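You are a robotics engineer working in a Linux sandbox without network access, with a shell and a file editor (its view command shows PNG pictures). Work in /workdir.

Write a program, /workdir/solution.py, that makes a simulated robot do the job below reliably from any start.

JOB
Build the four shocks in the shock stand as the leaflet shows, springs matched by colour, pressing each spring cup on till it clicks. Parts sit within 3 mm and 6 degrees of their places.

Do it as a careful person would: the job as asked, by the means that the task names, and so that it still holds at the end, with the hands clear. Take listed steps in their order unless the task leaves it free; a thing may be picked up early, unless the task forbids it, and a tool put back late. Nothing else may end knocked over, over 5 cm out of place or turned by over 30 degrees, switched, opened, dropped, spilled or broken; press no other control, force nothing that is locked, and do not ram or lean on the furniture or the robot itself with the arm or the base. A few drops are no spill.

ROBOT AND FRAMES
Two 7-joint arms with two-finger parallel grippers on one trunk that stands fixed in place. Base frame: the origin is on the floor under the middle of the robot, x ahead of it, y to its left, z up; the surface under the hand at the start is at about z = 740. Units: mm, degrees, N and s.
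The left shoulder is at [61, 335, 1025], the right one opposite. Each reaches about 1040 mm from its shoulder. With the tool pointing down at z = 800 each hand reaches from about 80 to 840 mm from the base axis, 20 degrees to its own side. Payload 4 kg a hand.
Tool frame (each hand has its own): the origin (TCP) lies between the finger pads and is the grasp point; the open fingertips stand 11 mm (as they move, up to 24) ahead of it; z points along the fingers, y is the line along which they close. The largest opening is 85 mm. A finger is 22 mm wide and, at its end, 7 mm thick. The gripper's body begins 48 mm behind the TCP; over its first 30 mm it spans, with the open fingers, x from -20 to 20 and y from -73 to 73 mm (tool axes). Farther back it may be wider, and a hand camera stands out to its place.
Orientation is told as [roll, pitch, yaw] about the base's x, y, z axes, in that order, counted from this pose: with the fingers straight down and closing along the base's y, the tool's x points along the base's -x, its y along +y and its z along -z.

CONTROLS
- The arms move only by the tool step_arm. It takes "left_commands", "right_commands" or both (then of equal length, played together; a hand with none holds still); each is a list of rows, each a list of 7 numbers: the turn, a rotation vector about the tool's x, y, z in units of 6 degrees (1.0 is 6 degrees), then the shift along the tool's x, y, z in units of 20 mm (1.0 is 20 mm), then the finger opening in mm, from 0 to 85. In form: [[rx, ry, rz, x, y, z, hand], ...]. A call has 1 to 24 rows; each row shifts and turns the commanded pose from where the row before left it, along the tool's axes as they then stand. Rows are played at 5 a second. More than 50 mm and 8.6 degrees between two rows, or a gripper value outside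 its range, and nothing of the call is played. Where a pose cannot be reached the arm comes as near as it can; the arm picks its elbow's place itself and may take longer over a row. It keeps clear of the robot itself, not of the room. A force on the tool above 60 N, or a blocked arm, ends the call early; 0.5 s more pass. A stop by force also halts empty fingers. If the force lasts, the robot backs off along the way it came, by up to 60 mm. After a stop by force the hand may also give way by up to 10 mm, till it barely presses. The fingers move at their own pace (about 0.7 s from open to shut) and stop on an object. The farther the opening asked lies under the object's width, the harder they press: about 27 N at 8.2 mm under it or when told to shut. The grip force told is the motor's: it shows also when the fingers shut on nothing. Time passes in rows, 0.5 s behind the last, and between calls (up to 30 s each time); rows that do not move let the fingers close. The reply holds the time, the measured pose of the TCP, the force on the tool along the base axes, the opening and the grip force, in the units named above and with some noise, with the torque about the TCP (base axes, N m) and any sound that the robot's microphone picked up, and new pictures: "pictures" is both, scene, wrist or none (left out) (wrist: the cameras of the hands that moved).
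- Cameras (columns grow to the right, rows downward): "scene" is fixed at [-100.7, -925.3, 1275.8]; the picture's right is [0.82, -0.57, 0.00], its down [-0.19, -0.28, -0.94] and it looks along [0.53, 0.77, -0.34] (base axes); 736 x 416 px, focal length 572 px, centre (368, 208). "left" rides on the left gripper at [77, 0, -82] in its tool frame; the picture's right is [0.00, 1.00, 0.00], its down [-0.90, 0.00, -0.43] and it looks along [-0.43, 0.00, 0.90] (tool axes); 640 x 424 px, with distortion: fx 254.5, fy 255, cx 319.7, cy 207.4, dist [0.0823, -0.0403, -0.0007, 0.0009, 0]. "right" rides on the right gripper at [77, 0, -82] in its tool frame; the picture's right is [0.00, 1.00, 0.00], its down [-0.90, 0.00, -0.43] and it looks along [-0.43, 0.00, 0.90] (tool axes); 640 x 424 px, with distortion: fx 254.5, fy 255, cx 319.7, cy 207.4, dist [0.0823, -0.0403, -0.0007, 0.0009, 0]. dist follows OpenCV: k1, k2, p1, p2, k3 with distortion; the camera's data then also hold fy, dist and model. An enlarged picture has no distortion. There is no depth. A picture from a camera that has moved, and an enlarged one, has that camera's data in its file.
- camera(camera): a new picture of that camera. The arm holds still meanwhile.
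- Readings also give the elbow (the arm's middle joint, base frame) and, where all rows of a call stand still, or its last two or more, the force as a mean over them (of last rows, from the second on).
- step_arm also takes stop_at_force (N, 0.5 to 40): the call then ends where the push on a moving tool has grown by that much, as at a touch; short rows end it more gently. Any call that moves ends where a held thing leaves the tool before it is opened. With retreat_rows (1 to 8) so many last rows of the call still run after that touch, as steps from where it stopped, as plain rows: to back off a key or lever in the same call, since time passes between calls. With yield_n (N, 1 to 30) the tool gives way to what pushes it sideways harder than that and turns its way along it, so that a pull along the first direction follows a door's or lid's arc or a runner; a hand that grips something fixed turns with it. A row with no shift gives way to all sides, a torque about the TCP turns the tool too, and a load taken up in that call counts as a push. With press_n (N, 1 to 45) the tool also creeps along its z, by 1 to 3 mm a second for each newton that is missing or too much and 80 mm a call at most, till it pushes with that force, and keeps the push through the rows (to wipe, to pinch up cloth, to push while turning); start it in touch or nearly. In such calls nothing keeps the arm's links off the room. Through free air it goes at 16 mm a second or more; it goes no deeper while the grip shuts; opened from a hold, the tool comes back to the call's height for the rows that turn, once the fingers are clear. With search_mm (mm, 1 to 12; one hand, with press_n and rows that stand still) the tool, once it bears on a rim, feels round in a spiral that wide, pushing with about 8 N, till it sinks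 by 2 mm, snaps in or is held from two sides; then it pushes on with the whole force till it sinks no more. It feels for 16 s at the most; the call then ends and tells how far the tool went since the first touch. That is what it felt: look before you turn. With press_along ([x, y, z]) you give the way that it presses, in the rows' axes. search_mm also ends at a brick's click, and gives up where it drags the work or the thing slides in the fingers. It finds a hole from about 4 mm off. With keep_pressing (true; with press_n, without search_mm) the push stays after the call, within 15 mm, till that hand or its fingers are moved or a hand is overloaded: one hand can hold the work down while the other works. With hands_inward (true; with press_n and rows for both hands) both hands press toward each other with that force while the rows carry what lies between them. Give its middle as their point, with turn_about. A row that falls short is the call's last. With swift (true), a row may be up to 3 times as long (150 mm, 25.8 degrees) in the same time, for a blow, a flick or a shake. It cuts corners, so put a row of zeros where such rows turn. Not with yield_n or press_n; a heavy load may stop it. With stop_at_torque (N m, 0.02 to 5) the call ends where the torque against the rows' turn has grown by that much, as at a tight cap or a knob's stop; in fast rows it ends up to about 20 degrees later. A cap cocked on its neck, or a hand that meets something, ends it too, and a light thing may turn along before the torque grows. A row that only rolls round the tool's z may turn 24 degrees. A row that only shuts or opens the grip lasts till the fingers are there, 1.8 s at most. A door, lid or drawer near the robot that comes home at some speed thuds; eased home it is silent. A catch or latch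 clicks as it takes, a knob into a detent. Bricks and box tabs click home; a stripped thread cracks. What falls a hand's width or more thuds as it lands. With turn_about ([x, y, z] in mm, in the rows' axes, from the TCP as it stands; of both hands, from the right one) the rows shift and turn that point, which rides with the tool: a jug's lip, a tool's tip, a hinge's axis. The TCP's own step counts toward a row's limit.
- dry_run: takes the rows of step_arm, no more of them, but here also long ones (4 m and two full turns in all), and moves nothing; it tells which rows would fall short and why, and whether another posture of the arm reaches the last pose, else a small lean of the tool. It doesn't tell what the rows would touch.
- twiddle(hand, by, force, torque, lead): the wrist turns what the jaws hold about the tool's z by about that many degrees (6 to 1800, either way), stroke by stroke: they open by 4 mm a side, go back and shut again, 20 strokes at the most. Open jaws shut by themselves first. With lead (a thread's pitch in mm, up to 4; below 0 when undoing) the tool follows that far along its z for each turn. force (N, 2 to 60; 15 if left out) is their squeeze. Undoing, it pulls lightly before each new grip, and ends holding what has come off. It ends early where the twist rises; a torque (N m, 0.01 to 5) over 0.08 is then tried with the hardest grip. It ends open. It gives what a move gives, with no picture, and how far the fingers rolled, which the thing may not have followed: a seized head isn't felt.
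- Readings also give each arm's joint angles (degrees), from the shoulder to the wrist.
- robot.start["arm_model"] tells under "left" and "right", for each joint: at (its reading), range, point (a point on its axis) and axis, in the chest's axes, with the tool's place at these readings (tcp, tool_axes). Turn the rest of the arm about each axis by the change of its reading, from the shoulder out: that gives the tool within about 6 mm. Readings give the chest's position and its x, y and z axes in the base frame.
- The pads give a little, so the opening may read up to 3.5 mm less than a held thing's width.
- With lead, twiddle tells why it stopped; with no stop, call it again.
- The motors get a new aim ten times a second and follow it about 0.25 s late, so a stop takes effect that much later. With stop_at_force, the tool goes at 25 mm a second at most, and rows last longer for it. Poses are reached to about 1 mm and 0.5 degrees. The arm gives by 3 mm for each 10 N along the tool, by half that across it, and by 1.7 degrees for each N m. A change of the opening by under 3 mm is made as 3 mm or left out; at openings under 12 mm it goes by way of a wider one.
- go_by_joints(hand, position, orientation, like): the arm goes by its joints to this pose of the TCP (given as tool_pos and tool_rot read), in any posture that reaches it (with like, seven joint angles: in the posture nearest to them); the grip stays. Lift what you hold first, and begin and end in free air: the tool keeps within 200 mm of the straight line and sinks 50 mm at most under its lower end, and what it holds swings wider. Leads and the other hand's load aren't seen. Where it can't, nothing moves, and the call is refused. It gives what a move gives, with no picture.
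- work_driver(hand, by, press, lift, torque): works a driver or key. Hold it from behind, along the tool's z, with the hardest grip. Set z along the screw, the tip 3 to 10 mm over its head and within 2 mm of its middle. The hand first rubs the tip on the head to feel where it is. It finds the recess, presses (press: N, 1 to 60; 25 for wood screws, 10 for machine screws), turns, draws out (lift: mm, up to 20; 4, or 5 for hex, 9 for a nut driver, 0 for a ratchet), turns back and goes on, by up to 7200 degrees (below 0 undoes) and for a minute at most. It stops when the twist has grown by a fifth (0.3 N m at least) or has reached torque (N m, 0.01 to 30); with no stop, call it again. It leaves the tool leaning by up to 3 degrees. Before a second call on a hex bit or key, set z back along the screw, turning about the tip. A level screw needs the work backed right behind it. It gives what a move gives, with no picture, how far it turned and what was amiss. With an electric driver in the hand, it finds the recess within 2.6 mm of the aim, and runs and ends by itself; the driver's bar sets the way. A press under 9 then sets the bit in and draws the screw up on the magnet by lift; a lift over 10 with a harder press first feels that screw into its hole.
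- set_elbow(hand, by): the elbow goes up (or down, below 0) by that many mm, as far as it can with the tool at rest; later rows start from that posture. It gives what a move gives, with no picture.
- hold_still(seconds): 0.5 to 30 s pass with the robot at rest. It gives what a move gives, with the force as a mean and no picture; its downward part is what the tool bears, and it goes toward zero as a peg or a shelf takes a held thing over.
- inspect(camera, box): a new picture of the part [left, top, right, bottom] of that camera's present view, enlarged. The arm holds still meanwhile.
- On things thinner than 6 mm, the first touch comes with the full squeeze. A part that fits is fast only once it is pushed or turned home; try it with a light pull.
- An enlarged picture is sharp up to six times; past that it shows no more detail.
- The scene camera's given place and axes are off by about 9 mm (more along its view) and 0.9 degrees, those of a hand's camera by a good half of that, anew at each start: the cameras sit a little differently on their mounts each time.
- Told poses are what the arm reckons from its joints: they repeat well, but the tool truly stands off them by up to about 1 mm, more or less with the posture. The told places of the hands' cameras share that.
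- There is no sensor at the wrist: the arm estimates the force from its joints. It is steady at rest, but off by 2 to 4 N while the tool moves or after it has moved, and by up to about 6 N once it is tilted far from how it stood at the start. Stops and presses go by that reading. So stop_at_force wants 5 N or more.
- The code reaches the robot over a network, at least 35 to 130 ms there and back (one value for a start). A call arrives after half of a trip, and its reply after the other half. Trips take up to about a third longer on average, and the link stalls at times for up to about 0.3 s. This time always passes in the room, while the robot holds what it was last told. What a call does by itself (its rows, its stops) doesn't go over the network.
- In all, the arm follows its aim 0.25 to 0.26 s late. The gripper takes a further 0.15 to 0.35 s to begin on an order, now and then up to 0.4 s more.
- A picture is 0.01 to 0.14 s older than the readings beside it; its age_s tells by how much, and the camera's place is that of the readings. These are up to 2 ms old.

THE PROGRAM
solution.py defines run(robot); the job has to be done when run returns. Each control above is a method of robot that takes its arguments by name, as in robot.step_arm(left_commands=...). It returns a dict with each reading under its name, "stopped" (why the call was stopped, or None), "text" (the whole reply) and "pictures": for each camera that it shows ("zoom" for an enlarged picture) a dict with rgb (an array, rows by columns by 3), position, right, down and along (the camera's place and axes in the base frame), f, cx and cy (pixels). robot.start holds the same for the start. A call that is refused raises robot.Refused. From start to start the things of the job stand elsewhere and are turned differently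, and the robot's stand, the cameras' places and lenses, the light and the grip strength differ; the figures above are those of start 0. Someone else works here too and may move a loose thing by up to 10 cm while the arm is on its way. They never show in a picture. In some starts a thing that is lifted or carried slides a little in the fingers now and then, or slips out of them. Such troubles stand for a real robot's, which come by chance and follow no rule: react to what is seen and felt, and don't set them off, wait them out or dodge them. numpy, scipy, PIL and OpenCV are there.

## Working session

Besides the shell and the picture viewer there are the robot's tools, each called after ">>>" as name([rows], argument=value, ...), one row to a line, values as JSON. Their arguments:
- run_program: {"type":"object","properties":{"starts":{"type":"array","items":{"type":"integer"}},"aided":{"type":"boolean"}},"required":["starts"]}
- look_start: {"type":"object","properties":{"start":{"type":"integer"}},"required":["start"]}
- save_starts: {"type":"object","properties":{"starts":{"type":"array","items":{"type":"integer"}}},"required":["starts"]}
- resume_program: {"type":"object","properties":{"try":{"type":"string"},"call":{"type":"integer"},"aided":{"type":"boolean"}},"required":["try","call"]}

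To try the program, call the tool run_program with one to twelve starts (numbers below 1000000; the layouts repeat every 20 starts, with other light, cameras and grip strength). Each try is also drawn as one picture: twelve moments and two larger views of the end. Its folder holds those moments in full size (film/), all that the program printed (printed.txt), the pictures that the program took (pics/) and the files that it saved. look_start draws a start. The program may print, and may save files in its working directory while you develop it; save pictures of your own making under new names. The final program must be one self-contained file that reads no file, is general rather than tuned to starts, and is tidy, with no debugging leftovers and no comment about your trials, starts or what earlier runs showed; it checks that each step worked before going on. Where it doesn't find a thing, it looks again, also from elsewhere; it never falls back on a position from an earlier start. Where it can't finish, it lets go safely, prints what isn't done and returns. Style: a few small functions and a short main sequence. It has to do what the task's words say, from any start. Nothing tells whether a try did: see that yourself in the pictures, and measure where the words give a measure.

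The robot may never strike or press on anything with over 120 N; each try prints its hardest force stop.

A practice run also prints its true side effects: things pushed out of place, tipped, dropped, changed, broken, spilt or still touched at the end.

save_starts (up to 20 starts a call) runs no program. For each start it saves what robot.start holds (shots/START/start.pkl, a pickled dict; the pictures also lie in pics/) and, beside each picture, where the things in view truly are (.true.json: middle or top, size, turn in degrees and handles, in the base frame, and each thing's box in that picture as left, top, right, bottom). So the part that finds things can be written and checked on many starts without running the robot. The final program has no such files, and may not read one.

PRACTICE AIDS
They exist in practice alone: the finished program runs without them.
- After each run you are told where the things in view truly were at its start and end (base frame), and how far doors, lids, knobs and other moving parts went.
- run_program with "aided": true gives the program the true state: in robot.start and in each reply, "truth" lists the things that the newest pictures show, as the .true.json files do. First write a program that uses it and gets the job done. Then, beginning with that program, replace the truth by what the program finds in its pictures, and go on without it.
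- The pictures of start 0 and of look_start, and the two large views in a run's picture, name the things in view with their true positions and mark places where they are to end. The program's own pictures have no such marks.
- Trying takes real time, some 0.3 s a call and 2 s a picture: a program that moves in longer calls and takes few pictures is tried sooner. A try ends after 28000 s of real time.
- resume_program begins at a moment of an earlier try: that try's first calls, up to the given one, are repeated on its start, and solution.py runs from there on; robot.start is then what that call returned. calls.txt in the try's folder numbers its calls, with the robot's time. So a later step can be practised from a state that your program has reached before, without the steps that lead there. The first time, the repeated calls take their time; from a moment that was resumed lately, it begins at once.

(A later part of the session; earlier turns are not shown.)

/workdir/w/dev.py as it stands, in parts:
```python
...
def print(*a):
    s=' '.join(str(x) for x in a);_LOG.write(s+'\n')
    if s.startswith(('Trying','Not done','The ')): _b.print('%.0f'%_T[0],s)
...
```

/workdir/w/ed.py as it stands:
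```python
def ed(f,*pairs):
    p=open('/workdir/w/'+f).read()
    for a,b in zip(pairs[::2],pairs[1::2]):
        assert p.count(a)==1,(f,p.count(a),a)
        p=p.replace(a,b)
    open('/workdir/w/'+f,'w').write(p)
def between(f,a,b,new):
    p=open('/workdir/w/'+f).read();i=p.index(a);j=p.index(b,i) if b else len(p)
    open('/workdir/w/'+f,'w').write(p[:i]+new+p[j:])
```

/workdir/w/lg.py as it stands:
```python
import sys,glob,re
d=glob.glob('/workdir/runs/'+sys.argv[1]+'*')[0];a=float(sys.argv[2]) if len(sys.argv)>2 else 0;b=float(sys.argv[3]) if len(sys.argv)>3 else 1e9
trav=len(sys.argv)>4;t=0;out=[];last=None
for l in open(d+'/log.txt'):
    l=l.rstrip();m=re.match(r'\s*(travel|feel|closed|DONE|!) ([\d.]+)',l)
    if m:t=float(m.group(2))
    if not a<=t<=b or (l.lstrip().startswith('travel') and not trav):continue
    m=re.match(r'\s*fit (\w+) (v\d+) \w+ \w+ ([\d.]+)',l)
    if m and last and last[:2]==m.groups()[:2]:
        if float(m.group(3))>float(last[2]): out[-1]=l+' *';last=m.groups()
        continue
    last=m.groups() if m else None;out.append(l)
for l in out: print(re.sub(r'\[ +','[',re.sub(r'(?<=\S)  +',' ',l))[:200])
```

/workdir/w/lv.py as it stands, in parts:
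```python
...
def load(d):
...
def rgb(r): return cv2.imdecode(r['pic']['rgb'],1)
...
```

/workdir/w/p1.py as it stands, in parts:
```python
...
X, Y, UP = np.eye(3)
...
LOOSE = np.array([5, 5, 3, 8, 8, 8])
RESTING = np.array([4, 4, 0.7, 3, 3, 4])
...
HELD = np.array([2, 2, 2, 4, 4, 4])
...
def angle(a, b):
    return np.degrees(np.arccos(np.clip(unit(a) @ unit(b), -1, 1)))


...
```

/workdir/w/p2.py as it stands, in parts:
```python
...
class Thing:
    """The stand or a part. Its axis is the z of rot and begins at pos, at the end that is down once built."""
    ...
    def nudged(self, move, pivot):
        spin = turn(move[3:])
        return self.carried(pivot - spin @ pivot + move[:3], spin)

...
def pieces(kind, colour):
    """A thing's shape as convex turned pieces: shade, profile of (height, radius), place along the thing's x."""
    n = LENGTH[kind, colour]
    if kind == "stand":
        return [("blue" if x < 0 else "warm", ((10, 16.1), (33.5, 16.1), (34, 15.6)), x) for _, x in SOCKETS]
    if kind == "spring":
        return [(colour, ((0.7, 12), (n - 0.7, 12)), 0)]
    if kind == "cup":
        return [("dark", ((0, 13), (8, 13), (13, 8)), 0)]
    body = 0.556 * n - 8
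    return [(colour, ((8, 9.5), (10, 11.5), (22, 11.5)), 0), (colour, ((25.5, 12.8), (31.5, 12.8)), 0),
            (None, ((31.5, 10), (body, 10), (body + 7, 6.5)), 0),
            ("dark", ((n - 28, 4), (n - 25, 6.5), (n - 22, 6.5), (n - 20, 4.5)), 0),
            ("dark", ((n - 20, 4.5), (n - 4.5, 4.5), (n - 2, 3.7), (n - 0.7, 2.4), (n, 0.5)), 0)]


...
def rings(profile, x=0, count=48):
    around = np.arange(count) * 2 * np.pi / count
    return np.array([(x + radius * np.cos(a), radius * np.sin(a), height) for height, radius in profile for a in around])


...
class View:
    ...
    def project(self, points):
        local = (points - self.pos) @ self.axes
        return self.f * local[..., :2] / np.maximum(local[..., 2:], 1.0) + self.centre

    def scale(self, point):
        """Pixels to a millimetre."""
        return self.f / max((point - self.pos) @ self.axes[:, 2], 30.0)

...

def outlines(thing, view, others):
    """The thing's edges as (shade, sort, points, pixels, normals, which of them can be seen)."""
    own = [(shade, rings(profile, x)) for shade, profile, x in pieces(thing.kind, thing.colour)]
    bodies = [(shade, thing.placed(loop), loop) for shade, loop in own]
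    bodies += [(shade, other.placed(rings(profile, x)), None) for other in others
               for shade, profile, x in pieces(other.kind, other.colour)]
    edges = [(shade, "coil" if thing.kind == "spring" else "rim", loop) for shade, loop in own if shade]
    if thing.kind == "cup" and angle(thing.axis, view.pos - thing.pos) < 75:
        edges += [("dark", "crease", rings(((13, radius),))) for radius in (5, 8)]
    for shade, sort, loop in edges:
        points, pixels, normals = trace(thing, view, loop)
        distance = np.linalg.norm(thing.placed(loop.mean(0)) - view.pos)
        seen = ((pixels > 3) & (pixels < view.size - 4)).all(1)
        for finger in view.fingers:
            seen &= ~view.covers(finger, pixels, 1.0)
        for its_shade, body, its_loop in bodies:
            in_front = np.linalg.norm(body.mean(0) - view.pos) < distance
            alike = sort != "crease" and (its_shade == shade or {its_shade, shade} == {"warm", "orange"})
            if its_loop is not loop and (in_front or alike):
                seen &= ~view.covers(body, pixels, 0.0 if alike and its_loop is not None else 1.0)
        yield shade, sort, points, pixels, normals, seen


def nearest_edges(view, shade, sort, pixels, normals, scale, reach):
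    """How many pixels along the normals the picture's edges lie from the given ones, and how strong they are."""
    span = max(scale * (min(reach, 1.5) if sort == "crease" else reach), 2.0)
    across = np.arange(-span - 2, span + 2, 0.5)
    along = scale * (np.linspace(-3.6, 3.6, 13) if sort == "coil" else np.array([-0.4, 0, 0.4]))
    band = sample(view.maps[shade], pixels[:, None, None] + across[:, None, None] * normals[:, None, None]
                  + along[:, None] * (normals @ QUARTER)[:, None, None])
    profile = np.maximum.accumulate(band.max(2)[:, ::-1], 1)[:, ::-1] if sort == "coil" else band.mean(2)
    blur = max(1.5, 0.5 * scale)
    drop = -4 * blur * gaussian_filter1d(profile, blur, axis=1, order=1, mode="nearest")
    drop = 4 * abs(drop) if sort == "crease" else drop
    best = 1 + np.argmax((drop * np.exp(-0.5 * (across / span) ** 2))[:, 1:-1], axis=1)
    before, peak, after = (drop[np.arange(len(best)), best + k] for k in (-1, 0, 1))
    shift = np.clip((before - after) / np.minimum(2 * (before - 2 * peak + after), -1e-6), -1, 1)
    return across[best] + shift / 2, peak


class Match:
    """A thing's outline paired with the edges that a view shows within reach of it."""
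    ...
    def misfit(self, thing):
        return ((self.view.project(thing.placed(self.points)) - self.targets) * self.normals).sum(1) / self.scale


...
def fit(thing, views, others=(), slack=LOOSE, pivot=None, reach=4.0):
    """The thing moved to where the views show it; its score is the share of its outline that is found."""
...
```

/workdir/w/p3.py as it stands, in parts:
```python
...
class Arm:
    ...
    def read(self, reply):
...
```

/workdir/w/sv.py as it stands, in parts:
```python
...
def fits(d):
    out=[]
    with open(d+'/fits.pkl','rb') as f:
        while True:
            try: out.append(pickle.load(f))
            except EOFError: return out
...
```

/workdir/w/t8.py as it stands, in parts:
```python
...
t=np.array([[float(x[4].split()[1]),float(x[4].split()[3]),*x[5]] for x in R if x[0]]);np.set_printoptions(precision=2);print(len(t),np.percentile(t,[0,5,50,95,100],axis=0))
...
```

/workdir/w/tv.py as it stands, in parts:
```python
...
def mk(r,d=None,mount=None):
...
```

```bash
cd /workdir/w; python3 lg.py 012_start131 700 860 | cut -c1-220; echo; python3 lg.py 012_start112 670 790| cut -c1-220
```

```text
  closed 700.1 right 24.5 F -1.4 grip 23.8
  handover spring orange 0.91 at [430. 0. 965.] ax [0 71 71] heldax [0. 0. -100.] cpu 0.6
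    fit measure_held v76 spring orange 0.94 at [427.4 -1.6 963.2] ax [1 74 67] moved [-0.5 -1.1 -6.4] 3.0 err [-0.6 -1.6 -1.8] tilt 48/45 *
    feel 714.4 left goal [427.7 25.3 987.4] off [-0.4 -0.8 0.8] F 0.1
  closed 716.9 left 24.5 F 1.0 grip 24.2
    fit renew_stand v77 stand both 0.90 at [381.9 -6.4 757. ] ax [0 0 100] moved [0.6 -0.2 0. ] 0.0 err [0.9 -0.4 -0. ] tilt 0/0
    fit measure_held v78 spring orange 0.95 at [445.3 12.4 937.3] ax [-4 -3 100] moved [0.8 -0.1 -0.6] 2.7 err [1.3 0.4 -2.7] tilt 3/2
    feel 738.4 left goal [445.8 14.8 857.1] off [-2.2 -0.4 -1.7] F 1.0
    fit is_seated v79 spring orange 0.90 at [444.2 13.2 819.1] ax [-1 0 100] moved [-0.7 0. -0.4] 0.8 err [0.2 0.2 -0.9] tilt 1/0
DONE 741.9 spring 66.0
  scan [388.2 -341.5 755. ] 85 v80 cpu 8.6
      cup dark 0.70 at [392.2 -295.8 750.4] ax [-17 -4 -99] err [-0.8 -0.8 -1.6] tilt 170/0
      cup dark 0.65 at [388. -341.3 750.7] ax [-22 12 -97] err [-1. -0.3 -1.3] tilt 166/0
  pick right cup dark 0.70 at [392.2 -295.8 750.4] ax [-17 -4 -99] heldax [-28. 0. 96.] yaw -129 cpu 0.3
    feel 763.4 right goal [392. -300.3 823.6] off [0.3 0.2 -1.2] F 0.2
    fit pick v82 cup dark 0.91 at [392.1 -295.6 750. ] ax [-16 -8 -98] moved [-0.2 0.2 -0.4] 2.6 err [-0.9 -0.6 -2. ] tilt 170/0
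    feel 765.0 right goal [392. -299.3 808.3] off [-0.5 0.4 0.3] F 0.4
    feel 767.4 right goal [392. -299.3 773.3] off [-0. 0.1 -0.6] F 1.2
  closed 769.5 right 25.7 F 0.1 grip 23.8
  handover cup dark 0.91 at [430. 0. 965.] ax [0 100 0] heldax [0. 0. -100.] cpu 1.1
    fit measure_held v83 cup dark 0.48 at [429.6 0.4 965. ] ax [-1 99 12] moved [-0.2 0.1 -1.6] 1.7 err [-0.4 3.4 -0. ] tilt 83/81 *
    feel 787.3 left goal [429.4 20. 965.1] off [-0.6 -0.4 0.1] F -2.7
  closed 789.6 left 23.2 F -0.9 grip 23.8
    fit renew_stand v84 stand both 0.92 at [381.5 -6.5 757. ] ax [0 0 100] moved [-0.4 -0.1 0. ] 0.0 err [0.5 -0.5 -0. ] tilt 0/0
    fit measure_held v85 cup dark 0.72 at [320. -27.5 904.8] ax [8 2 100] moved [2. -0.4 -3.3] 4.7 err [1. 0.5 1.8] tilt 5/165
    fit renew_stand v86 stand both 0.92 at [381.6 -6.6 757. ] ax [0 0 100] moved [0.1 -0.1 0. ] 0.0 err [0.6 -0.6 -0. ] tilt 0/0
    fit measure_held v87 cup dark 0.75 at [318. -26.4 908.4] ax [4 -1 100] moved [-0.1 -0.5 -5.3] 2.6 err [1. 0.6 1.4] tilt 3/168 *
     ! 814.9 left [312.6 -27.5 890.7] F -0.1 w 23.2 stopped in row 17 (left hand): the force on the tool changed by as much as was asked; the commanded pose now lies on the row's line, as far along as
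    feel 814.9 left goal [312.3 -25.9 866.2] off [0.3 -1.6 24.5] F -0.1
     ! 818.6 left [314.2 -26.1 870.1] F 1.1 w 23.2 stopped in row 11 (left hand): the force on the tool changed by as much as was asked; the commanded pose now lies on the row's line, as far along as 
    feel 818.6 left goal [314.3 -25.9 866.2] off [-0.1 -0.2 3.9] F 1.1
    fit is_seated v88 cup dark 0.55 at [318. -25.9 841.3] ax [-1 2 100] moved [-0.5 0.2 -0.3] 1.5 err [-0. -0.9 -3.7] tilt 1/180
    feel 825.9 left goal [318.4 -26.1 880.7] off [0.3 0.5 0.7] F -1.6
     ! 830.5 left [319.1 -26.2 875.8] F -0.8 w 12.4 stopped in row 13 (left hand): the force on the tool changed by as much as was asked; the commanded pose now lies on the row's line, as far along as
    feel 830.5 left goal [318.4 -26.1 860. ] off [0.7 -0.1 15.8] F -0.8
     ! 834.9 left [319.8 -28.9 876.1] F 1.1 w 12.4 stopped in row 15 (left hand): the force on the tool changed by as much as was asked; the commanded pose now lies on the row's line, as far along as 
    feel 834.9 left goal [318.4 -26.1 856. ] off [1.4 -2.8 20.1] F 1.1
Trying again: the cup did not click.
    fit is_seated v89 cup dark 0.49 at [318.2 -25.8 843.5] ax [-2 -2 100] moved [-0.2 0.3 1.8] 1.8 err [1.2 0.2 -1.5] tilt 2/180
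    fit renew_stand v90 stand both 0.88 at [381.5 -6.6 757. ] ax [0 0 100] moved [-0. -0. 0.] 0.0 err [0.5 -0.6 -0. ] tilt 0/0
    fit is_seated v91 cup dark 0.57 at [317.9 -25.7 841.5] ax [-1 2 100] moved [-0.5 0.3 -0.2] 1.1 err [0.9 0.3 -3.5] tilt 1/180
    feel 844.9 left goal [318.4 -26.1 880.7] off [0.1 -0.3 0.5] F -1.8
     ! 849.3 left [318.8 -26.8 875.7] F 0.6 w 12.4 stopped in row 12 (left hand): the force on the tool changed by as much as was asked; the commanded pose now lies on the row's line, as far along as 
    feel 849.3 left goal [318.4 -26.1 860. ] off [0.4 -0.7 15.7] F 0.6
     ! 853.9 left [320.4 -28.8 876.1] F 1.5 w 12.4 stopped in row 16 (left hand): the force on the tool changed by as much as was asked; the commanded pose now lies on the row's line, as far along as 
    feel 853.9 left goal [318.4 -26.1 856. ] off [2. -2.7 20.1] F 1.5
Trying again: the cup did not click.
    fit is_seated v92 cup dark 0.59 at [318.2 -25.7 841.7] ax [-1 2 100] moved [-0.2 0.3 0. ] 1.3 err [1.2 -0.7 -3.3] tilt 1/180

DONE 672.5 spring 66.0
  scan [442.1 -140.9 755. ] 85 v74 cpu 13.2
      cup dark 0.78 at [444.3 -141.6 749.3] ax [12 3 -99] err [2.3 0.4 -2.7] tilt 173/0
      cup dark 0.71 at [449.5 -96.4 749.6] ax [18 4 -98] err [2.5 -0.4 -2.4] tilt 170/0
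      cup dark 0.69 at [438.7 -187.4 748.7] ax [0 0 -100] err [1.7 0.6 -3.3] tilt 180/0
  pick right cup dark 0.78 at [444.3 -141.6 749.3] ax [12 3 -99] heldax [0. 0. 100.] yaw -136 cpu 0.5
    feel 696.3 right goal [441.8 -142.3 819.7] off [0.5 0.2 -0.4] F 1.9
    fit pick v76 cup dark 0.90 at [443.9 -141.3 748.8] ax [12 4 -99] moved [-0.4 0.4 -0.5] 0.5 err [1.9 0.7 -3.2] tilt 173/0
    feel 697.9 right goal [441.4 -142.1 804.2] off [-0.1 -0. -0.2] F 0.8
    feel 700.2 right goal [441.4 -142.1 769.2] off [0.2 0.6 1.5] F 2.3
  closed 702.5 right 24.8 F 8.4 grip 41.6
  handover cup dark 0.90 at [430. 0. 965.] ax [0 100 0] heldax [-14. 0. -99.] cpu 1.3
    fit measure_held v77 cup dark 0.88 at [433.6 -2.3 963.8] ax [10 99 -1] moved [0.3 -1.1 -6.7] 10.5 err [1.6 2.7 -1.2] tilt 91/92 *
    feel 717.2 left goal [431.9 20. 967.5] off [0.6 0.2 -0.3] F 0.9
  closed 719.7 left 26.0 F 1.1 grip 41.8
    fit renew_stand v78 stand both 0.95 at [445.5 127.6 757. ] ax [0 0 100] moved [-0.7 0.7 0. ] 0.0 err [0.5 -0.4 -0. ] tilt 0/0
    fit measure_held v79 cup dark 0.73 at [509.9 115.3 905. ] ax [-5 2 100] moved [-0.6 1.4 -3.8] 3.1 err [-1.1 2.3 0. ] tilt 3/174
    feel 740.0 left goal [514.5 111.7 865.9] off [0.3 0.3 3.6] F 5.7
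    fit is_seated v80 cup dark 0.45 at [509.8 116. 842.5] ax [-4 -1 100] moved [-0.6 -0.2 0.7] 2.3 err [-0.2 -1. -2.5] tilt 2/180
    fit renew_stand v81 stand both 0.94 at [445.2 127.9 757. ] ax [0 0 100] moved [-0.2 0.3 0. ] 0.0 err [0.2 -0.1 -0. ] tilt 0/0
    fit is_seated v82 cup dark 0.54 at [510.3 117.2 842.9] ax [-1 2 100] moved [0.1 0.6 1.2] 1.1 err [0.3 0.2 -2.1] tilt 1/180
    feel 750.6 left goal [510.2 116.5 880.7] off [-0.8 0.4 0.1] F 0.1
     ! 755.2 left [511.8 116.3 875.8] F 0.8 w 11.5 stopped in row 14 (left hand): the force on the tool changed by as much as was asked; the commanded pose now lies on the row's line, as far along as 
    feel 755.2 left goal [510.2 116.5 860.1] off [1.6 -0.2 15.7] F 0.8
     ! 760.1 left [512.4 115.7 875.8] F 0.8 w 11.5 stopped in row 17 (left hand): the force on the tool changed by as much as was asked; the commanded pose now lies on the row's line, as far along as 
    feel 760.1 left goal [510.2 116.5 856.1] off [2.2 -0.8 19.7] F 0.8
Trying again: the cup did not click.
    fit is_seated v83 cup dark 0.56 at [510. 117.2 844.2] ax [-4 1 100] moved [-0.1 0.7 2.5] 2.4 err [0. 1.2 -0.8] tilt 2/180
    feel 767.6 left goal [510.2 116.5 880.7] off [0.9 -0. 0.1] F 1.0
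     ! 772.4 left [511. 116.4 875.8] F 1.3 w 11.5 stopped in row 14 (left hand): the force on the tool changed by as much as was asked; the commanded pose now lies on the row's line, as far along as t
    feel 772.4 left goal [510.2 116.5 860.1] off [0.8 -0.1 15.7] F 1.3
     ! 777.3 left [512.5 114.6 875.8] F 1.8 w 11.5 stopped in row 17 (left hand): the force on the tool changed by as much as was asked; the commanded pose now lies on the row's line, as far along as 
    feel 777.3 left goal [510.2 116.5 856.1] off [2.3 -1.9 19.7] F 1.8
Trying again: the cup did not click.
    fit is_seated v84 cup dark 0.52 at [510.2 116.9 843.4] ax [-2 -1 100] moved [0. 0.4 1.7] 1.5 err [0.2 0.9 -1.6] tilt 1/180
    feel 785.0 left goal [510.2 116.5 880.7] off [-0.7 -0.3 -0.8] F 0.0
     ! 789.5 left [509.6 115.7 875.9] F 0.2 w 11.5 stopped in row 13 (left hand): the force on the tool changed by as much as was asked; the commanded pose now lies on the row's line, as far along as 
    feel 789.5 left goal [510.2 116.5 860.1] off [-0.6 -0.8 15.8] F 0.2
```

```bash
cd /workdir/w; cat lv.py; cat sv.py; cat t8.py; python3 - <<'E'
import glob,pickle,numpy as np
for d in sorted(glob.glob('/workdir/runs/012_*')):
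    f=open(d+'/views.pkl','rb');i=0;out=[]
    while True:
        try:r=pickle.load(f)
        except EOFError:break
        odd=[(t['tilt'],t['centre']) for t in r['truth'] or [] if 'cup' in t['name'] and t['tilt']>40 and t['centre'][2]<770]
        if odd: out.append((i,r['tag'][:4],[(int(a),[int(x) for x in c]) for a,c in odd]))
        i+=1
    print(d[-3:],len(out));
    last=None
    for o in out:
        if o[2]!=last: print('   ',o)
        last=o[2]
E
```

```text
import pickle,cv2,numpy as np,glob
def load(d):
    if isinstance(d,int): d=glob.glob('/workdir/runs/%03d_*'%d)[0]
    out=[]
    with open(d+'/views.pkl','rb') as f:
        while True:
            try: r=pickle.load(f)
            except EOFError: break
            out.append(r)
    return out
def rgb(r): return cv2.imdecode(r['pic']['rgb'],1)
def pic(r): p=dict(r['pic']);p['rgb']=rgb(r);return p
# show logged fits: sv.py run view... (refit with the present code)
from tv import *
def fits(d):
    out=[]
    with open(d+'/fits.pkl','rb') as f:
        while True:
            try: out.append(pickle.load(f))
            except EOFError: return out
if __name__=='__main__':
    d=glob.glob('/workdir/runs/'+sys.argv[1]+'*')[0];L=load(d);F=fits(d);ims=[]
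    for i in map(int,sys.argv[2:]):
        v=mk(L[i]);c=[f for f in F if f[1][-1]==i]
        if not c: ims.append(draw(v,[]));continue
        who,vs,t,oth,slack,pivot,reach,r=max(c,key=lambda f:f[-1]['score']);oth=[Thing(**o) for o in oth]
        f=fit(Thing(**t),[mk(L[k]) for k in vs],oth,slack,pivot,reach);print(i,who,round(r['score'],2),round(f.score,2),f.middle-Thing(**r).middle,Match(f,v,oth,1.5).seen)
        ims.append(draw(v,[f],oth))
    mont(ims,'/workdir/w/a.png',3 if len(ims)>4 else 2,640)
from tv import *
from multiprocessing import Pool
def job(a):
    run,i=a;L=LL[run];V=[mk(L[i],run),mk(L[i+1],run)];c,rad=V[0].aim;out=[]
    T=L[i]['truth']
    for g in guesses('cup','dark',V,c,rad/1.4*1.2)[:8]:
        f=fit(g,V)
        if f.score<0.3: continue
        b=fit_cup(f,V,())
        if b.score<0.5 or not -5<b.cloud()[:,2].min()-740<18: continue
        n=min(T,key=lambda t:np.linalg.norm(b.middle-t['centre']));dist=np.linalg.norm(b.middle-n['centre'])
        ok='cup' in n['name'] and dist<8
        pts=b.placed(rings(((10.5,10.5),(13,6.5))))
        st=[np.median(np.concatenate([sample(v.maps[m],v.project(pts)[:,None]) for v in V])) for m in('dark','warm','blue')]
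        out.append((ok,run,i,int(rad/1.4),'g %.2f s %.2f'%(g.score,b.score),np.round(np.array(st)*100),b.middle,n['name'],int(dist)))
    return out
def fit_cup(cup,views,others):
    turns=[np.eye(3)]+[turn(UP*yaw)@turn(Y*tilt) for tilt in (20,) for yaw in range(0,360,60)]
    return max((fit(replace(cup,pos=cup.middle-cup.length/2*rot[:,2],rot=rot),views,others,reach=1.5) for rot in turns),key=lambda t:t.score)
LL={r:load('/workdir/runs/'+r) for r in ['010_start22','010_start46','010_start55','008_start34','008_start70','008_start16','009_start22']}
J=[]
for r,L in LL.items():
    i=0;n=0
    while i<len(L)-1:
        if L[i]['tag']=='survey'==L[i+1]['tag'] and np.allclose(L[i]['points'],L[i+1]['points']):
            if abs(L[i]['mount']).sum()>0 and i<95: J.append((r,i));n+=1
            i+=2
        else: i+=1
with Pool(2) as p: R=sum(p.map(job,J),[])
t=np.array([[float(x[4].split()[1]),float(x[4].split()[3]),*x[5]] for x in R if x[0]]);np.set_printoptions(precision=2);print(len(t),np.percentile(t,[0,5,50,95,100],axis=0))
for x in R:
    if not x[0]: print(*x[1:])
112 0
120 0
123 0
125 20
    (79, 'surv', [(90, [357, 106, 752])])
127 0
131 0
133 0
137 0
138 0
139 25
    (82, 'rene', [(90, [84, 849, 12])])
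141 87
    (111, 'surv', [(180, [402, 301, 746])])
149 0
```

```bash
cd /workdir/w; cat tv.py; python3 lg.py 012_start139 730 800 | cut -c1-200; cat > crops.py <<'E'
from tv import *
def crop(r,c,half=24,size=256):
    v=mk(r);p=v.project(np.array(c,float));s=v.scale(np.array(c,float))
    if not((p>0)&(p<v.size)).all(): return None
    k=size/(2*half*s);M=np.array([[k,0,size/2-k*p[0]],[0,k,size/2-k*p[1]]])
    im=cv2.warpAffine(rgb(r),M,(size,size),flags=cv2.INTER_CUBIC)
    im=(255*(im/255.)**0.6).astype(np.uint8)
    return im,s
if __name__=='__main__':
    ims=[]
    for run,idx,c in [('012_start141',range(111,200),(402,301,746)),('012_start125',range(79,120),(357,106,752))]:
        L=load('/workdir/runs/'+run);n=0
        for i in idx:
            if i>=len(L):break
            o=crop(L[i],c)
            if o and o[1]>2.2 and n<10:
                cv2.putText(o[0],'%s %d %.1f'%(run[-3:],i,o[1]),(2,14),0,.5,(255,0,0));ims.append(o[0]);n+=1
    while len(ims)%5: ims.append(ims[0]*0)
    cv2.imwrite('a.png',np.vstack([np.hstack(ims[k:k+5]) for k in range(0,len(ims),5)])[:,:,::-1])
E
python3 crops.py
```

```text
import sys,pickle,time;sys.path.insert(0,'/workdir/w')
from lv import *;from mont import mont
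src=''.join(open('/workdir/w/'+f).read() for f in('p1.py','p2.py','p3.py'))
exec(compile(src,'sol','exec'))
np.set_printoptions(precision=1,suppress=True,linewidth=200)
_wh={}
def mk(r,d=None,mount=None):
    a=Arm.__new__(Arm);a.eye=r['eye'];w=r['white']
    if w[0]==1:
        k=(d,r['side'])
        if k not in _wh:_wh[k]=white_of(cv2.imread(f"/workdir/runs/{d}/pics/000_{r['side']}.png")[:,:,::-1])
        w=_wh[k]
    f=r.get('fingers')
    if f is None: f=corners(a.boxes(r['width'])[:4])@r['rot'].T+r['pos']
    p=pic(r);v=View(p,w,r['mount'] if mount is None else mount,f);v.rgb=p['rgb'];v.rec=r
    c=r['points'].mean(0);v.aim=c,np.abs(r['points']-c)[:,:2].max()
    return v
def draw(v,things,others=(),up=1):
    im=np.ascontiguousarray(v.rgb[:,:,::-1]);im=cv2.resize(im,None,fx=up,fy=up,interpolation=cv2.INTER_CUBIC)
    for f in v.fingers: cv2.polylines(im,[(v.project(f[v.hull(f)])*up).astype(np.int32)],True,(255,255,0),1)
    for t in things:
        oth=[o for o in others if o is not t]
        for shade,sort,pts,px,n,seen in outlines(t,v,oth):
            off,st=nearest_edges(v,shade,sort,px,n,v.scale(t.middle),1.5);ok=(st>.25)&(abs(off)<max(.7*v.scale(t.middle),1))
            for p,s,o in zip(px,seen,ok):
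                if s: cv2.circle(im,tuple((((p+.5)*up-.5)*16).astype(int)),14,(0,255,0) if o else(255,0,255),-1,cv2.LINE_AA,4)
        cv2.putText(im,'%.2f'%t.score,tuple((v.project(t.middle)*up).astype(int)),0,.5,(255,255,255),1)
    return im
RUNS=['007_start24','008_start46','008_start34','008_start55','008_start16','008_start70']
def tr(r,name): return [t for t in r['truth'] if name in t['name']]
    feel 736.7 right goal [441.8 -151.3 819.1] off [-0.1 0.5 -0.9] F 0.5
    fit pick v79 cup dark 0.93 at [441.9 -151.1 748.1] ax [0 1 -100] moved [0.1 0.2 -0.4] 0.3 err [-0.1 -0.1 -3.9] tilt 180/0
    feel 738.4 right goal [441.9 -151.1 803.6] off [0.5 0.1 0.3] F 0.5
    feel 740.8 right goal [441.9 -151.1 768.6] off [0.5 0. -0.1] F 0.0
  closed 743.2 right 25.6 F 2.6 grip 26.8
  handover cup dark 0.93 at [430. 0. 965.] ax [0 100 0] heldax [-14. 0. -99.] cpu 1.1
    fit measure_held v80 cup dark 0.92 at [429.1 0.1 963.6] ax [4 100 0] moved [-1. 0.1 -0.9] 2.1 err [-1.9 5.1 -0.4] tilt 90/90
    feel 758.0 left goal [429.9 20.4 967. ] off [0.8 0.6 -0.2] F -1.3
  closed 760.3 left 26.0 F -1.8 grip 27.1
     ! 771.0 left [407.7 86.2 929.1] F -1.2 w 0.0 stopped in row 13 (left hand): the held thing left the tool; the commanded pose is now the measured one thud
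Trying again: the part left the fingers.
    fit is_seated v81 cup dark 0.33 at [405.9 90. 841.7] ax [-1 -1 100] moved [-0.3 -0.1 0. ] 0.7 err [191.9 -71. 99.7] tilt 1/26
     ! 773.9 left [406.4 90.6 916.7] F -3.4 w 0.0 thud, thud
    fit renew_stand v82 stand both 0.94 at [455.5 46.8 757. ] ax [0 0 100] moved [-0.3 0.3 0. ] 0.0 err [-0.5 0.8 -0. ] tilt 0/0
    fit is_seated v83 cup dark 0.32 at [405.8 90.5 841.4] ax [-1 0 100] moved [-0.1 0.1 -0.3] 0.5 err [-34.2 287.5 89.4] tilt 1/0
    fit renew_stand v84 stand both 0.84 at [456. 47. 757.] ax [0 0 100] moved [0.4 0.3 0. ] 0.0 err [-0. 1. -0.] tilt 0/0
    fit is_seated v85 cup dark 0.27 at [406.1 90.7 841.9] ax [0 0 100] moved [-0.3 0.1 0.3] 0.2 err [-33.9 287.7 89.9] tilt 0/0
  scan [407.7 86.2 755. ] 85 v86 cpu 35.5
```

View /workdir/w/a.png

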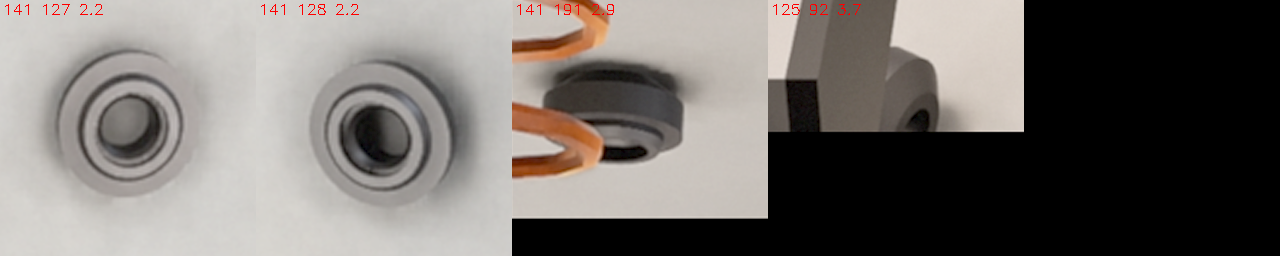

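```bash
cd /workdir/w; cat > c2.py <<'E'
from crops import *
ims=[]
for run in ['012_start131','012_start112','012_start139','012_start125','012_start149','012_start141','012_start133']:
    L=load('/workdir/runs/'+run);n=0;kinds={}
    for i,r in enumerate(L):
        for t in r['truth'] or []:
            if 'cup' not in t['name']: continue
            if r['tag'] not in('measure_held','pick','is_seated'): continue
            v=np.array(t['centre'],float)
            if np.linalg.norm(v-r['points'].mean(0))>12: continue
            key=(r['tag'],int((t['tilt']+30)//60),int(v[2]//40))
            if key in kinds: continue
            o=crop(r,v,20,213)
            if o:
                kinds[key]=1;cv2.putText(o[0],'%s %d %s t%d z%d'%(run[-3:],i,r['tag'][:4],t['tilt'],v[2]),(2,14),0,.45,(255,0,0));ims.append(o[0]);size=t.get('size')
print(size,len(ims))
ims=ims[:30]
while len(ims)%6: ims.append(ims[0]*0)
cv2.imwrite('a.png',np.vstack([np.hstack(ims[k:k+6]) for k in range(0,len(ims),6)])[:,:,::-1])
E
python3 c2.py
```

```text
[26.0, 25.0, 13.0] 31
```

View /workdir/w/a.png

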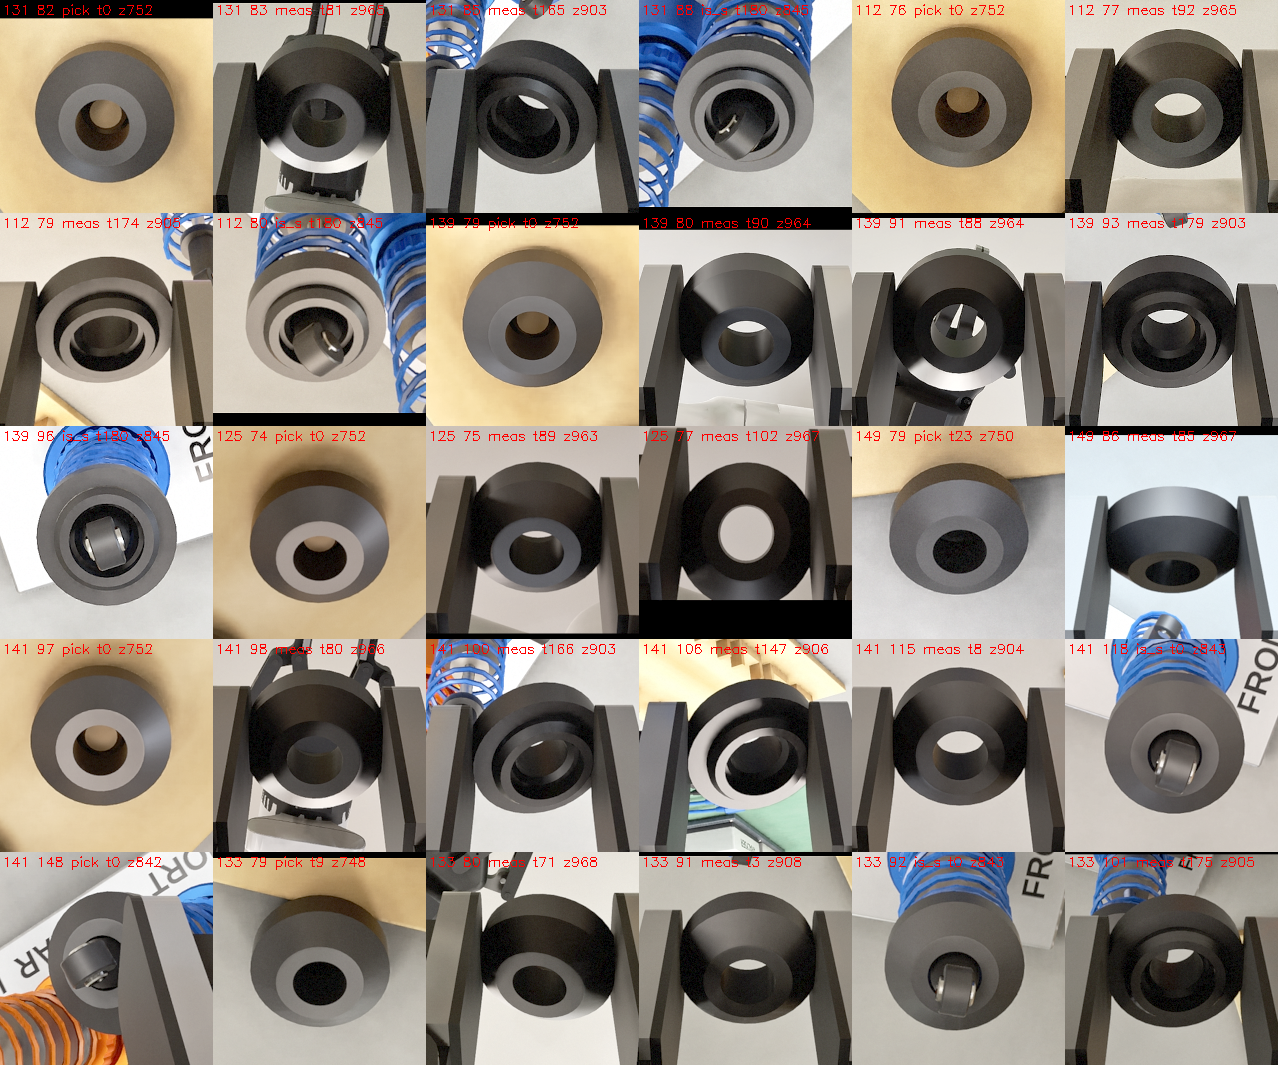

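```bash
cd /workdir/w; cat > cupset.py <<'E'
# collects close views of cups with their logged fit, flipped to the true way up
from sv import *
out=[]
for d in sorted(glob.glob('/workdir/runs/012_*')+glob.glob('/workdir/runs/011_*')[:4]):
    L=load(d);best={}
    for f in fits(d):
        who,vs,t,oth,slack,pivot,reach,r=f
        if r['kind']!='cup':continue
        if vs[-1] not in best or r['score']>best[vs[-1]][-1]['score']: best[vs[-1]]=f
    n={}
    for i,f in best.items():
        who,vs,t,oth,slack,pivot,reach,r=f;c=Thing(**r);T=[t for t in L[i]['truth'] if 'cup' in t['name']]
        if not T: continue
        b=min(T,key=lambda t:np.linalg.norm(c.middle-t['centre']))
        if np.linalg.norm(c.middle-b['centre'])>8: continue
        tilt=angle(c.axis,UP)
        if 45<b['tilt']<135:
            if who!='measure_held':continue
            flip=True
        else: flip=(tilt>90)!=(b['tilt']>90)
        if flip: c=c.nudged(np.r_[0,0,0,180*c.rot[:,1]],c.middle)
        key=(who,int((b['tilt']+45)//90));n[key]=n.get(key,0)+1
        if n[key]>3: continue
        out.append((d[-12:],i,who,b['tilt'],b['centre'],c.__dict__,oth,L[i]))
pickle.dump(out,open('cupset.pkl','wb'))
from collections import Counter
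print(Counter((o[2],int((o[3]+45)//90)) for o in out))
E
python3 cupset.py
cat > cupfit.py <<'E'
from tv import *
from multiprocessing import Pool
S=pickle.load(open('cupset.pkl','rb'))
_pieces=pieces;P=dict(hs=3,rs=9.3,ri=7.3,top=8)
def pieces(kind,colour):
    if kind=='cup': return [("dark",((P['hs'],13),(P['top'],13),(13,8)),0),("dark",((0,P['rs']),(P['hs'],P['rs'])),0)]
    return _pieces(kind,colour)
s=open('p2.py').read();s=s[s.index('def outlines'):s.index('def nearest_edges')]
s=s.replace('''    for shade, sort, loop in edges:''','''    if thing.kind == "cup" and angle(thing.axis, view.pos - thing.pos) > 105:
        edges += [("dark", "crease", rings(((0, radius),))) for radius in (P['ri'], P['rs'])]
    for shade, sort, loop in edges:''').replace('if its_loop is not loop and (in_front or alike)','if its_loop is not loop and (in_front or alike) and not (sort=="crease" and its_loop is not None)')
exec(s)
V=[mk(o[-1]) for o in S]
def one(a):
    k,p=a;P.update(p);o=S[k];f=fit(Thing(**o[5]),[V[k]],[Thing(**x) for x in o[6]],HELD,reach=3);m=Match(f,V[k],[Thing(**x) for x in o[6]],1.0)
    return f.score,np.mean(abs(m.misfit(f)).clip(0,.7)),*(f.middle-o[4])
if __name__=='__main__':
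  np.set_printoptions(precision=3)
  inv=[k for k,o in enumerate(S) if o[3]>135];up=[k for k,o in enumerate(S) if o[3]<=135][::3]
  with Pool(2) as pool:
    base=dict(P)
    for name,vals,ks in [('hs',(1,2,2.5,3,3.5,4),up),('top',(7,7.5,8,8.5,9),up),('hs',(2,2.5,3,3.5,4),inv),('rs',(8.7,9,9.3,9.6),inv),('ri',(6.7,7,7.3,7.6,7.9),inv)]:
        for v in vals:
            r=np.array(pool.map(one,[(k,{**base,name:v}) for k in ks]));print(name,v,len(ks),r.mean(0))
E
time python3 cupfit.py
```

```text
Counter({('pick', 0): 33, ('is_seated', 2): 24, ('measure_held', 1): 18, ('measure_held', 2): 17, ('measure_held', 0): 16, ('is_seated', 0): 16})
hs 1 28 [ 0.839  0.187 -0.361  0.058 -0.91 ]
hs 2 28 [ 0.839  0.187 -0.361  0.058 -0.91 ]
hs 2.5 28 [ 0.839  0.187 -0.361  0.058 -0.91 ]
hs 3 28 [ 0.839  0.187 -0.361  0.058 -0.91 ]
hs 3.5 28 [ 0.839  0.187 -0.361  0.058 -0.91 ]
hs 4 28 [ 0.839  0.187 -0.361  0.058 -0.91 ]
top 7 28 [ 0.839  0.187 -0.361  0.058 -0.91 ]
top 7.5 28 [ 0.839  0.187 -0.361  0.058 -0.91 ]
top 8 28 [ 0.839  0.187 -0.361  0.058 -0.91 ]
top 8.5 28 [ 0.839  0.187 -0.361  0.058 -0.91 ]
top 9 28 [ 0.839  0.187 -0.361  0.058 -0.91 ]
hs 2 41 [ 0.845  0.157 -0.214  0.428 -3.644]
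hs 2.5 41 [ 0.845  0.157 -0.214  0.428 -3.644]
hs 3 41 [ 0.845  0.157 -0.214  0.428 -3.644]
hs 3.5 41 [ 0.845  0.157 -0.214  0.428 -3.644]
hs 4 41 [ 0.845  0.157 -0.214  0.428 -3.644]
rs 8.7 41 [ 0.845  0.157 -0.214  0.428 -3.644]
rs 9 41 [ 0.845  0.157 -0.214  0.428 -3.644]
rs 9.3 41 [ 0.845  0.157 -0.214  0.428 -3.644]
rs 9.6 41 [ 0.845  0.157 -0.214  0.428 -3.644]
ri 6.7 41 [ 0.845  0.157 -0.214  0.428 -3.644]
ri 7 41 [ 0.845  0.157 -0.214  0.428 -3.644]
ri 7.3 41 [ 0.845  0.157 -0.214  0.428 -3.644]
ri 7.6 41 [ 0.845  0.157 -0.214  0.428 -3.644]
ri 7.9 41 [ 0.845  0.157 -0.214  0.428 -3.644]
real	0m31.686s
user	0m50.615s
sys	0m1.245s
```

```bash
cd /workdir/w; python3 - <<'E'
s=open('cupfit.py').read()
s=s.replace("from tv import *","from tv import *\nimport tv").replace("exec(s)","tv.P=P;tv.pieces=pieces;exec(s,tv.__dict__)")
open('cupfit.py','w').write(s)
E
time python3 cupfit.py
```

```text
hs 1 28 [ 0.834  0.177 -0.336  0.277 -0.52 ]
hs 2 28 [ 0.828  0.17  -0.195  0.446 -0.036]
hs 2.5 28 [ 0.819  0.175 -0.109  0.559  0.22 ]
hs 3 28 [0.819 0.181 0.027 0.538 0.401]
hs 3.5 28 [0.815 0.198 0.156 0.512 0.508]
hs 4 28 [0.804 0.215 0.244 0.503 0.593]
top 7 28 [0.806 0.227 0.044 0.581 0.83 ]
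top 7.5 28 [0.813 0.205 0.037 0.56  0.64 ]
top 8 28 [0.819 0.181 0.027 0.538 0.401]
top 8.5 28 [0.827 0.149 0.05  0.563 0.182]
top 9 28 [ 0.85   0.117 -0.004  0.596 -0.152]
hs 2 41 [ 0.761  0.255  0.001  0.004 -1.342]
hs 2.5 41 [ 0.752  0.268 -0.012 -0.03  -0.965]
hs 3 41 [ 0.74   0.278 -0.024 -0.045 -0.683]
hs 3.5 41 [ 0.728  0.293 -0.019 -0.039 -0.507]
hs 4 41 [ 0.715  0.302 -0.017 -0.024 -0.469]
rs 8.7 41 [ 0.721  0.281  0.057 -0.11  -0.541]
rs 9 41 [ 0.736  0.273  0.    -0.158 -0.411]
rs 9.3 41 [ 0.74   0.278 -0.024 -0.045 -0.683]
rs 9.6 41 [ 0.739  0.264 -0.044 -0.002 -0.75 ]
ri 6.7 41 [ 0.758  0.263  0.067 -0.187 -0.403]
ri 7 41 [ 0.769  0.264  0.011 -0.072 -0.548]
ri 7.3 41 [ 0.74   0.278 -0.024 -0.045 -0.683]
ri 7.6 41 [ 0.728  0.283  0.005 -0.037 -0.662]
ri 7.9 41 [ 0.689  0.301  0.016  0.035 -0.705]
real	0m56.145s
user	1m34.773s
sys	0m1.124s
```

```bash
cd /workdir/w; python3 - <<'E'
s=open('cupfit.py').read()
s=s.replace("P=dict(hs=3,rs=9.3,ri=7.3,top=8)","P=dict(hs=3,rs=9,ri=7,top=9,R=13,rt=8,b=5)").replace("(P['hs'],13),(P['top'],13),(13,8)","(P['hs'],P['R']),(P['top'],P['R']),(13,P['rt'])")
s=s.replace("tv.P=P;","s=s.replace('in (5, 8)','in (P[\"b\"],P[\"rt\"])');tv.P=P;")
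s=s[:s.index("    base=dict(P)")]+'''    base=dict(P)
    for rnd in range(2):
      for name,st,ks in [('top',.5,up+inv[::2]),('hs',.5,up+inv[::2]),('rt',.25,up),('b',.25,up),('rs',.3,inv),('ri',.3,inv),('R',.15,up+inv[::2])]:
        res=[]
        for v in base[name]+st*np.arange(-2,3):
            r=np.array(pool.map(one,[(k,{**base,name:v}) for k in ks]));res.append((r[:,1].mean(),v,r.mean(0)))
        b=min(res,key=lambda x:x[0]);base[name]=b[1];print(name,b[1],b[2],[round(float(x[0]),3) for x in res])
'''
open('cupfit.py','w').write(s)
E
time python3 cupfit.py
```

```text
top 9.0 [ 0.832  0.164 -0.025  0.255 -0.4  ] [0.211, 0.188, 0.164, 0.171, 0.185]
hs 2.5 [ 0.832  0.157 -0.145  0.306 -0.773] [0.161, 0.157, 0.164, 0.177, 0.197]
rt 8.0 [ 0.858  0.118 -0.159  0.567 -0.451] [0.248, 0.182, 0.118, 0.16, 0.223]
b 5.0 [ 0.858  0.118 -0.159  0.567 -0.451] [0.176, 0.144, 0.118, 0.164, 0.209]
rs 8.7 [ 0.758  0.177 -0.099  0.245 -1.338] [0.218, 0.177, 0.217, 0.236, 0.253]
ri 7.0 [ 0.758  0.177 -0.099  0.245 -1.338] [0.211, 0.191, 0.177, 0.233, 0.283]
R 13.0 [ 0.821  0.136 -0.149  0.304 -0.767] [0.192, 0.153, 0.136, 0.156, 0.181]
top 9.0 [ 0.821  0.136 -0.149  0.304 -0.767] [0.184, 0.153, 0.136, 0.153, 0.178]
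hs 2.5 [ 0.821  0.136 -0.149  0.304 -0.767] [0.171, 0.147, 0.136, 0.145, 0.171]
rt 8.0 [ 0.858  0.118 -0.159  0.567 -0.451] [0.248, 0.182, 0.118, 0.16, 0.223]
b 5.0 [ 0.858  0.118 -0.159  0.567 -0.451] [0.176, 0.144, 0.118, 0.164, 0.209]
rs 8.7 [ 0.758  0.177 -0.099  0.245 -1.338] [0.266, 0.218, 0.177, 0.217, 0.236]
ri 7.0 [ 0.758  0.177 -0.099  0.245 -1.338] [0.211, 0.191, 0.177, 0.233, 0.283]
R 13.0 [ 0.821  0.136 -0.149  0.304 -0.767] [0.192, 0.153, 0.136, 0.156, 0.181]
real	3m0.052s
user	5m15.189s
sys	0m1.192s
```

```bash
cd /workdir/w; python3 - <<'E'
from ed import ed
ed('p2.py','''((0, 13), (8, 13), (13, 8)), 0)]''','''((0, 8.7), (2.5, 13), (9, 13), (13, 8)), 0)]''',
'''    if thing.kind == "cup" and angle(thing.axis, view.pos - thing.pos) < 75:
        edges += [("dark", "crease", rings(((13, radius),))) for radius in (5, 8)]
''','''    facing = angle(thing.axis, view.pos - thing.pos)
    if thing.kind == "cup" and abs(facing - 90) > 15:
        edges += [("dark", "crease", rings((ring,))) for ring in (((13, 5), (13, 8)) if facing < 90 else ((0, 7), (0, 8.7)))]
''')
E
cat > cupcls.py <<'E'
from tv import *
from multiprocessing import Pool
S=pickle.load(open('cupset.pkl','rb'))
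def one(k):
    o=S[k];v=mk(o[-1]);c=Thing(**o[5]);oth=[Thing(**x) for x in o[6]];sl=RESTING if o[2]=='pick' else HELD
    a=fit(c,[v],oth,sl);b=fit(a.nudged(np.r_[0,0,0,180*a.rot[:,1]],a.middle),[v],oth,sl)
    b2=fit(a.nudged(np.r_[0,0,0,180*a.rot[:,1]],a.middle),[v],oth,LOOSE)
    return o[2],int((o[3]+45)//90),a.score,b.score,b2.score,o[0],o[1]
with Pool(2) as p: R=p.map(one,range(len(S)))
np.set_printoptions(precision=2)
for key in sorted({r[:2] for r in R}):
    x=np.array([r[2:5] for r in R if r[:2]==key]);print(key,len(x),'true',np.percentile(x[:,0],[0,20,50]),'margin',np.percentile(x[:,0]-x[:,1],[0,20,50]),np.percentile(x[:,0]-x[:,2],[0,20,50]))
for r in R:
    if r[2]-r[3]<.05: print(r)
E
time python3 cupcls.py
```

```text
('is_seated', 0) 16 true [0.76 0.9  0.92] margin [0.13 0.17 0.19] [0.1  0.14 0.17]
('is_seated', 2) 24 true [0.61 0.76 0.83] margin [-0.06  0.01  0.03] [-0.1  -0.    0.02]
('measure_held', 0) 16 true [0.79 0.82 0.83] margin [0.25 0.27 0.29] [0.2  0.26 0.29]
('measure_held', 1) 18 true [0.43 0.62 0.78] margin [0.01 0.11 0.26] [-0.06  0.07  0.21]
('measure_held', 2) 17 true [0.46 0.64 0.66] margin [-0.25 -0.12 -0.03] [-0.25 -0.13 -0.04]
('pick', 0) 33 true [0.43 0.86 0.91] margin [0.02 0.23 0.26] [-0.01  0.22  0.25]
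('measure_held', 1, np.float64(0.5347222222222222), np.float64(0.5246913580246914), np.float64(0.5911949685534591), '012_start112', 77)
('measure_held', 2, np.float64(0.7019867549668874), np.float64(0.7058823529411765), np.float64(0.7194244604316546), '012_start112', 79)
('is_seated', 2, np.float64(0.7751937984496124), np.float64(0.831858407079646), np.float64(0.7474747474747475), '012_start112', 80)
('is_seated', 2, np.float64(0.8680555555555556), np.float64(0.860655737704918), np.float64(0.8083333333333333), '012_start123', 131)
('is_seated', 2, np.float64(0.8698630136986302), np.float64(0.8387096774193549), np.float64(0.8548387096774194), '012_start123', 132)
('measure_held', 1, np.float64(0.43356643356643354), np.float64(0.4), np.float64(0.4794520547945205), '012_start125', 77)
('measure_held', 2, np.float64(0.6330275229357798), np.float64(0.6796116504854369), np.float64(0.6990291262135923), '012_start127', 78)
('is_seated', 2, np.float64(0.8057553956834532), np.float64(0.7727272727272727), np.float64(0.8108108108108109), '012_start127', 84)
('is_seated', 2, np.float64(0.8175182481751825), np.float64(0.7857142857142857), np.float64(0.8108108108108109), '012_start127', 85)
('is_seated', 2, np.float64(0.7246376811594203), np.float64(0.743801652892562), np.float64(0.7295081967213115), '012_start131', 88)
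('is_seated', 2, np.float64(0.7412587412587412), np.float64(0.7235772357723578), np.float64(0.7398373983739838), '012_start131', 91)
('measure_held', 2, np.float64(0.6560509554140127), np.float64(0.7692307692307693), np.float64(0.7847222222222222), '012_start133', 101)
('measure_held', 2, np.float64(0.656934306569343), np.float64(0.7804878048780488), np.float64(0.792), '012_start133', 103)
('is_seated', 2, np.float64(0.8125), np.float64(0.7863247863247863), np.float64(0.8220338983050848), '012_start133', 105)
('is_seated', 2, np.float64(0.8263888888888888), np.float64(0.7899159663865546), np.float64(0.7796610169491526), '012_start133', 106)
('pick', 0, np.float64(0.43023255813953487), np.float64(0.4126984126984127), np.float64(0.4368421052631579), '012_start137', 87)
('measure_held', 2, np.float64(0.6444444444444445), np.float64(0.688), np.float64(0.704), '012_start137', 90)
('measure_held', 2, np.float64(0.6618705035971223), np.float64(0.6335877862595419), np.float64(0.6384615384615384), '012_start137', 94)
('measure_held', 2, np.float64(0.647887323943662), np.float64(0.6461538461538462), np.float64(0.6412213740458015), '012_start137', 96)
('is_seated', 2, np.float64(0.8142857142857143), np.float64(0.8), np.float64(0.6764705882352942), '012_start137', 97)
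('is_seated', 2, np.float64(0.8321678321678322), np.float64(0.8429752066115702), np.float64(0.859504132231405), '012_start137', 98)
('is_seated', 2, np.float64(0.8027210884353742), np.float64(0.8211382113821138), np.float64(0.9032258064516129), '012_start137', 99)
('measure_held', 2, np.float64(0.6503496503496503), np.float64(0.676923076923077), np.float64(0.6946564885496184), '012_start138', 82)
('measure_held', 2, np.float64(0.6344827586206897), np.float64(0.640625), np.float64(0.6666666666666666), '012_start138', 84)
('measure_held', 2, np.float64(0.5878787878787879), np.float64(0.7278911564625851), np.float64(0.7191780821917808), '012_start138', 86)
('is_seated', 2, np.float64(0.6058394160583942), np.float64(0.584070796460177), np.float64(0.5508474576271186), '012_start138', 92)
('is_seated', 2, np.float64(0.7142857142857143), np.float64(0.6885245901639344), np.float64(0.6859504132231405), '012_start138', 93)
('measure_held', 2, np.float64(0.6428571428571429), np.float64(0.8896103896103896), np.float64(0.8896103896103896), '012_start139', 93)
('measure_held', 2, np.float64(0.7051282051282052), np.float64(0.8794326241134752), np.float64(0.900709219858156), '012_start139', 95)
('is_seated', 2, np.float64(0.8472222222222222), np.float64(0.8211382113821138), np.float64(0.8467741935483871), '012_start139', 97)
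('is_seated', 2, np.float64(0.8275862068965517), np.float64(0.8130081300813008), np.float64(0.832), '012_start139', 98)
('measure_held', 2, np.float64(0.4628099173553719), np.float64(0.5535714285714286), np.float64(0.6017699115044248), '012_start141', 100)
real	0m20.009s
user	0m35.882s
sys	0m0.682s
```

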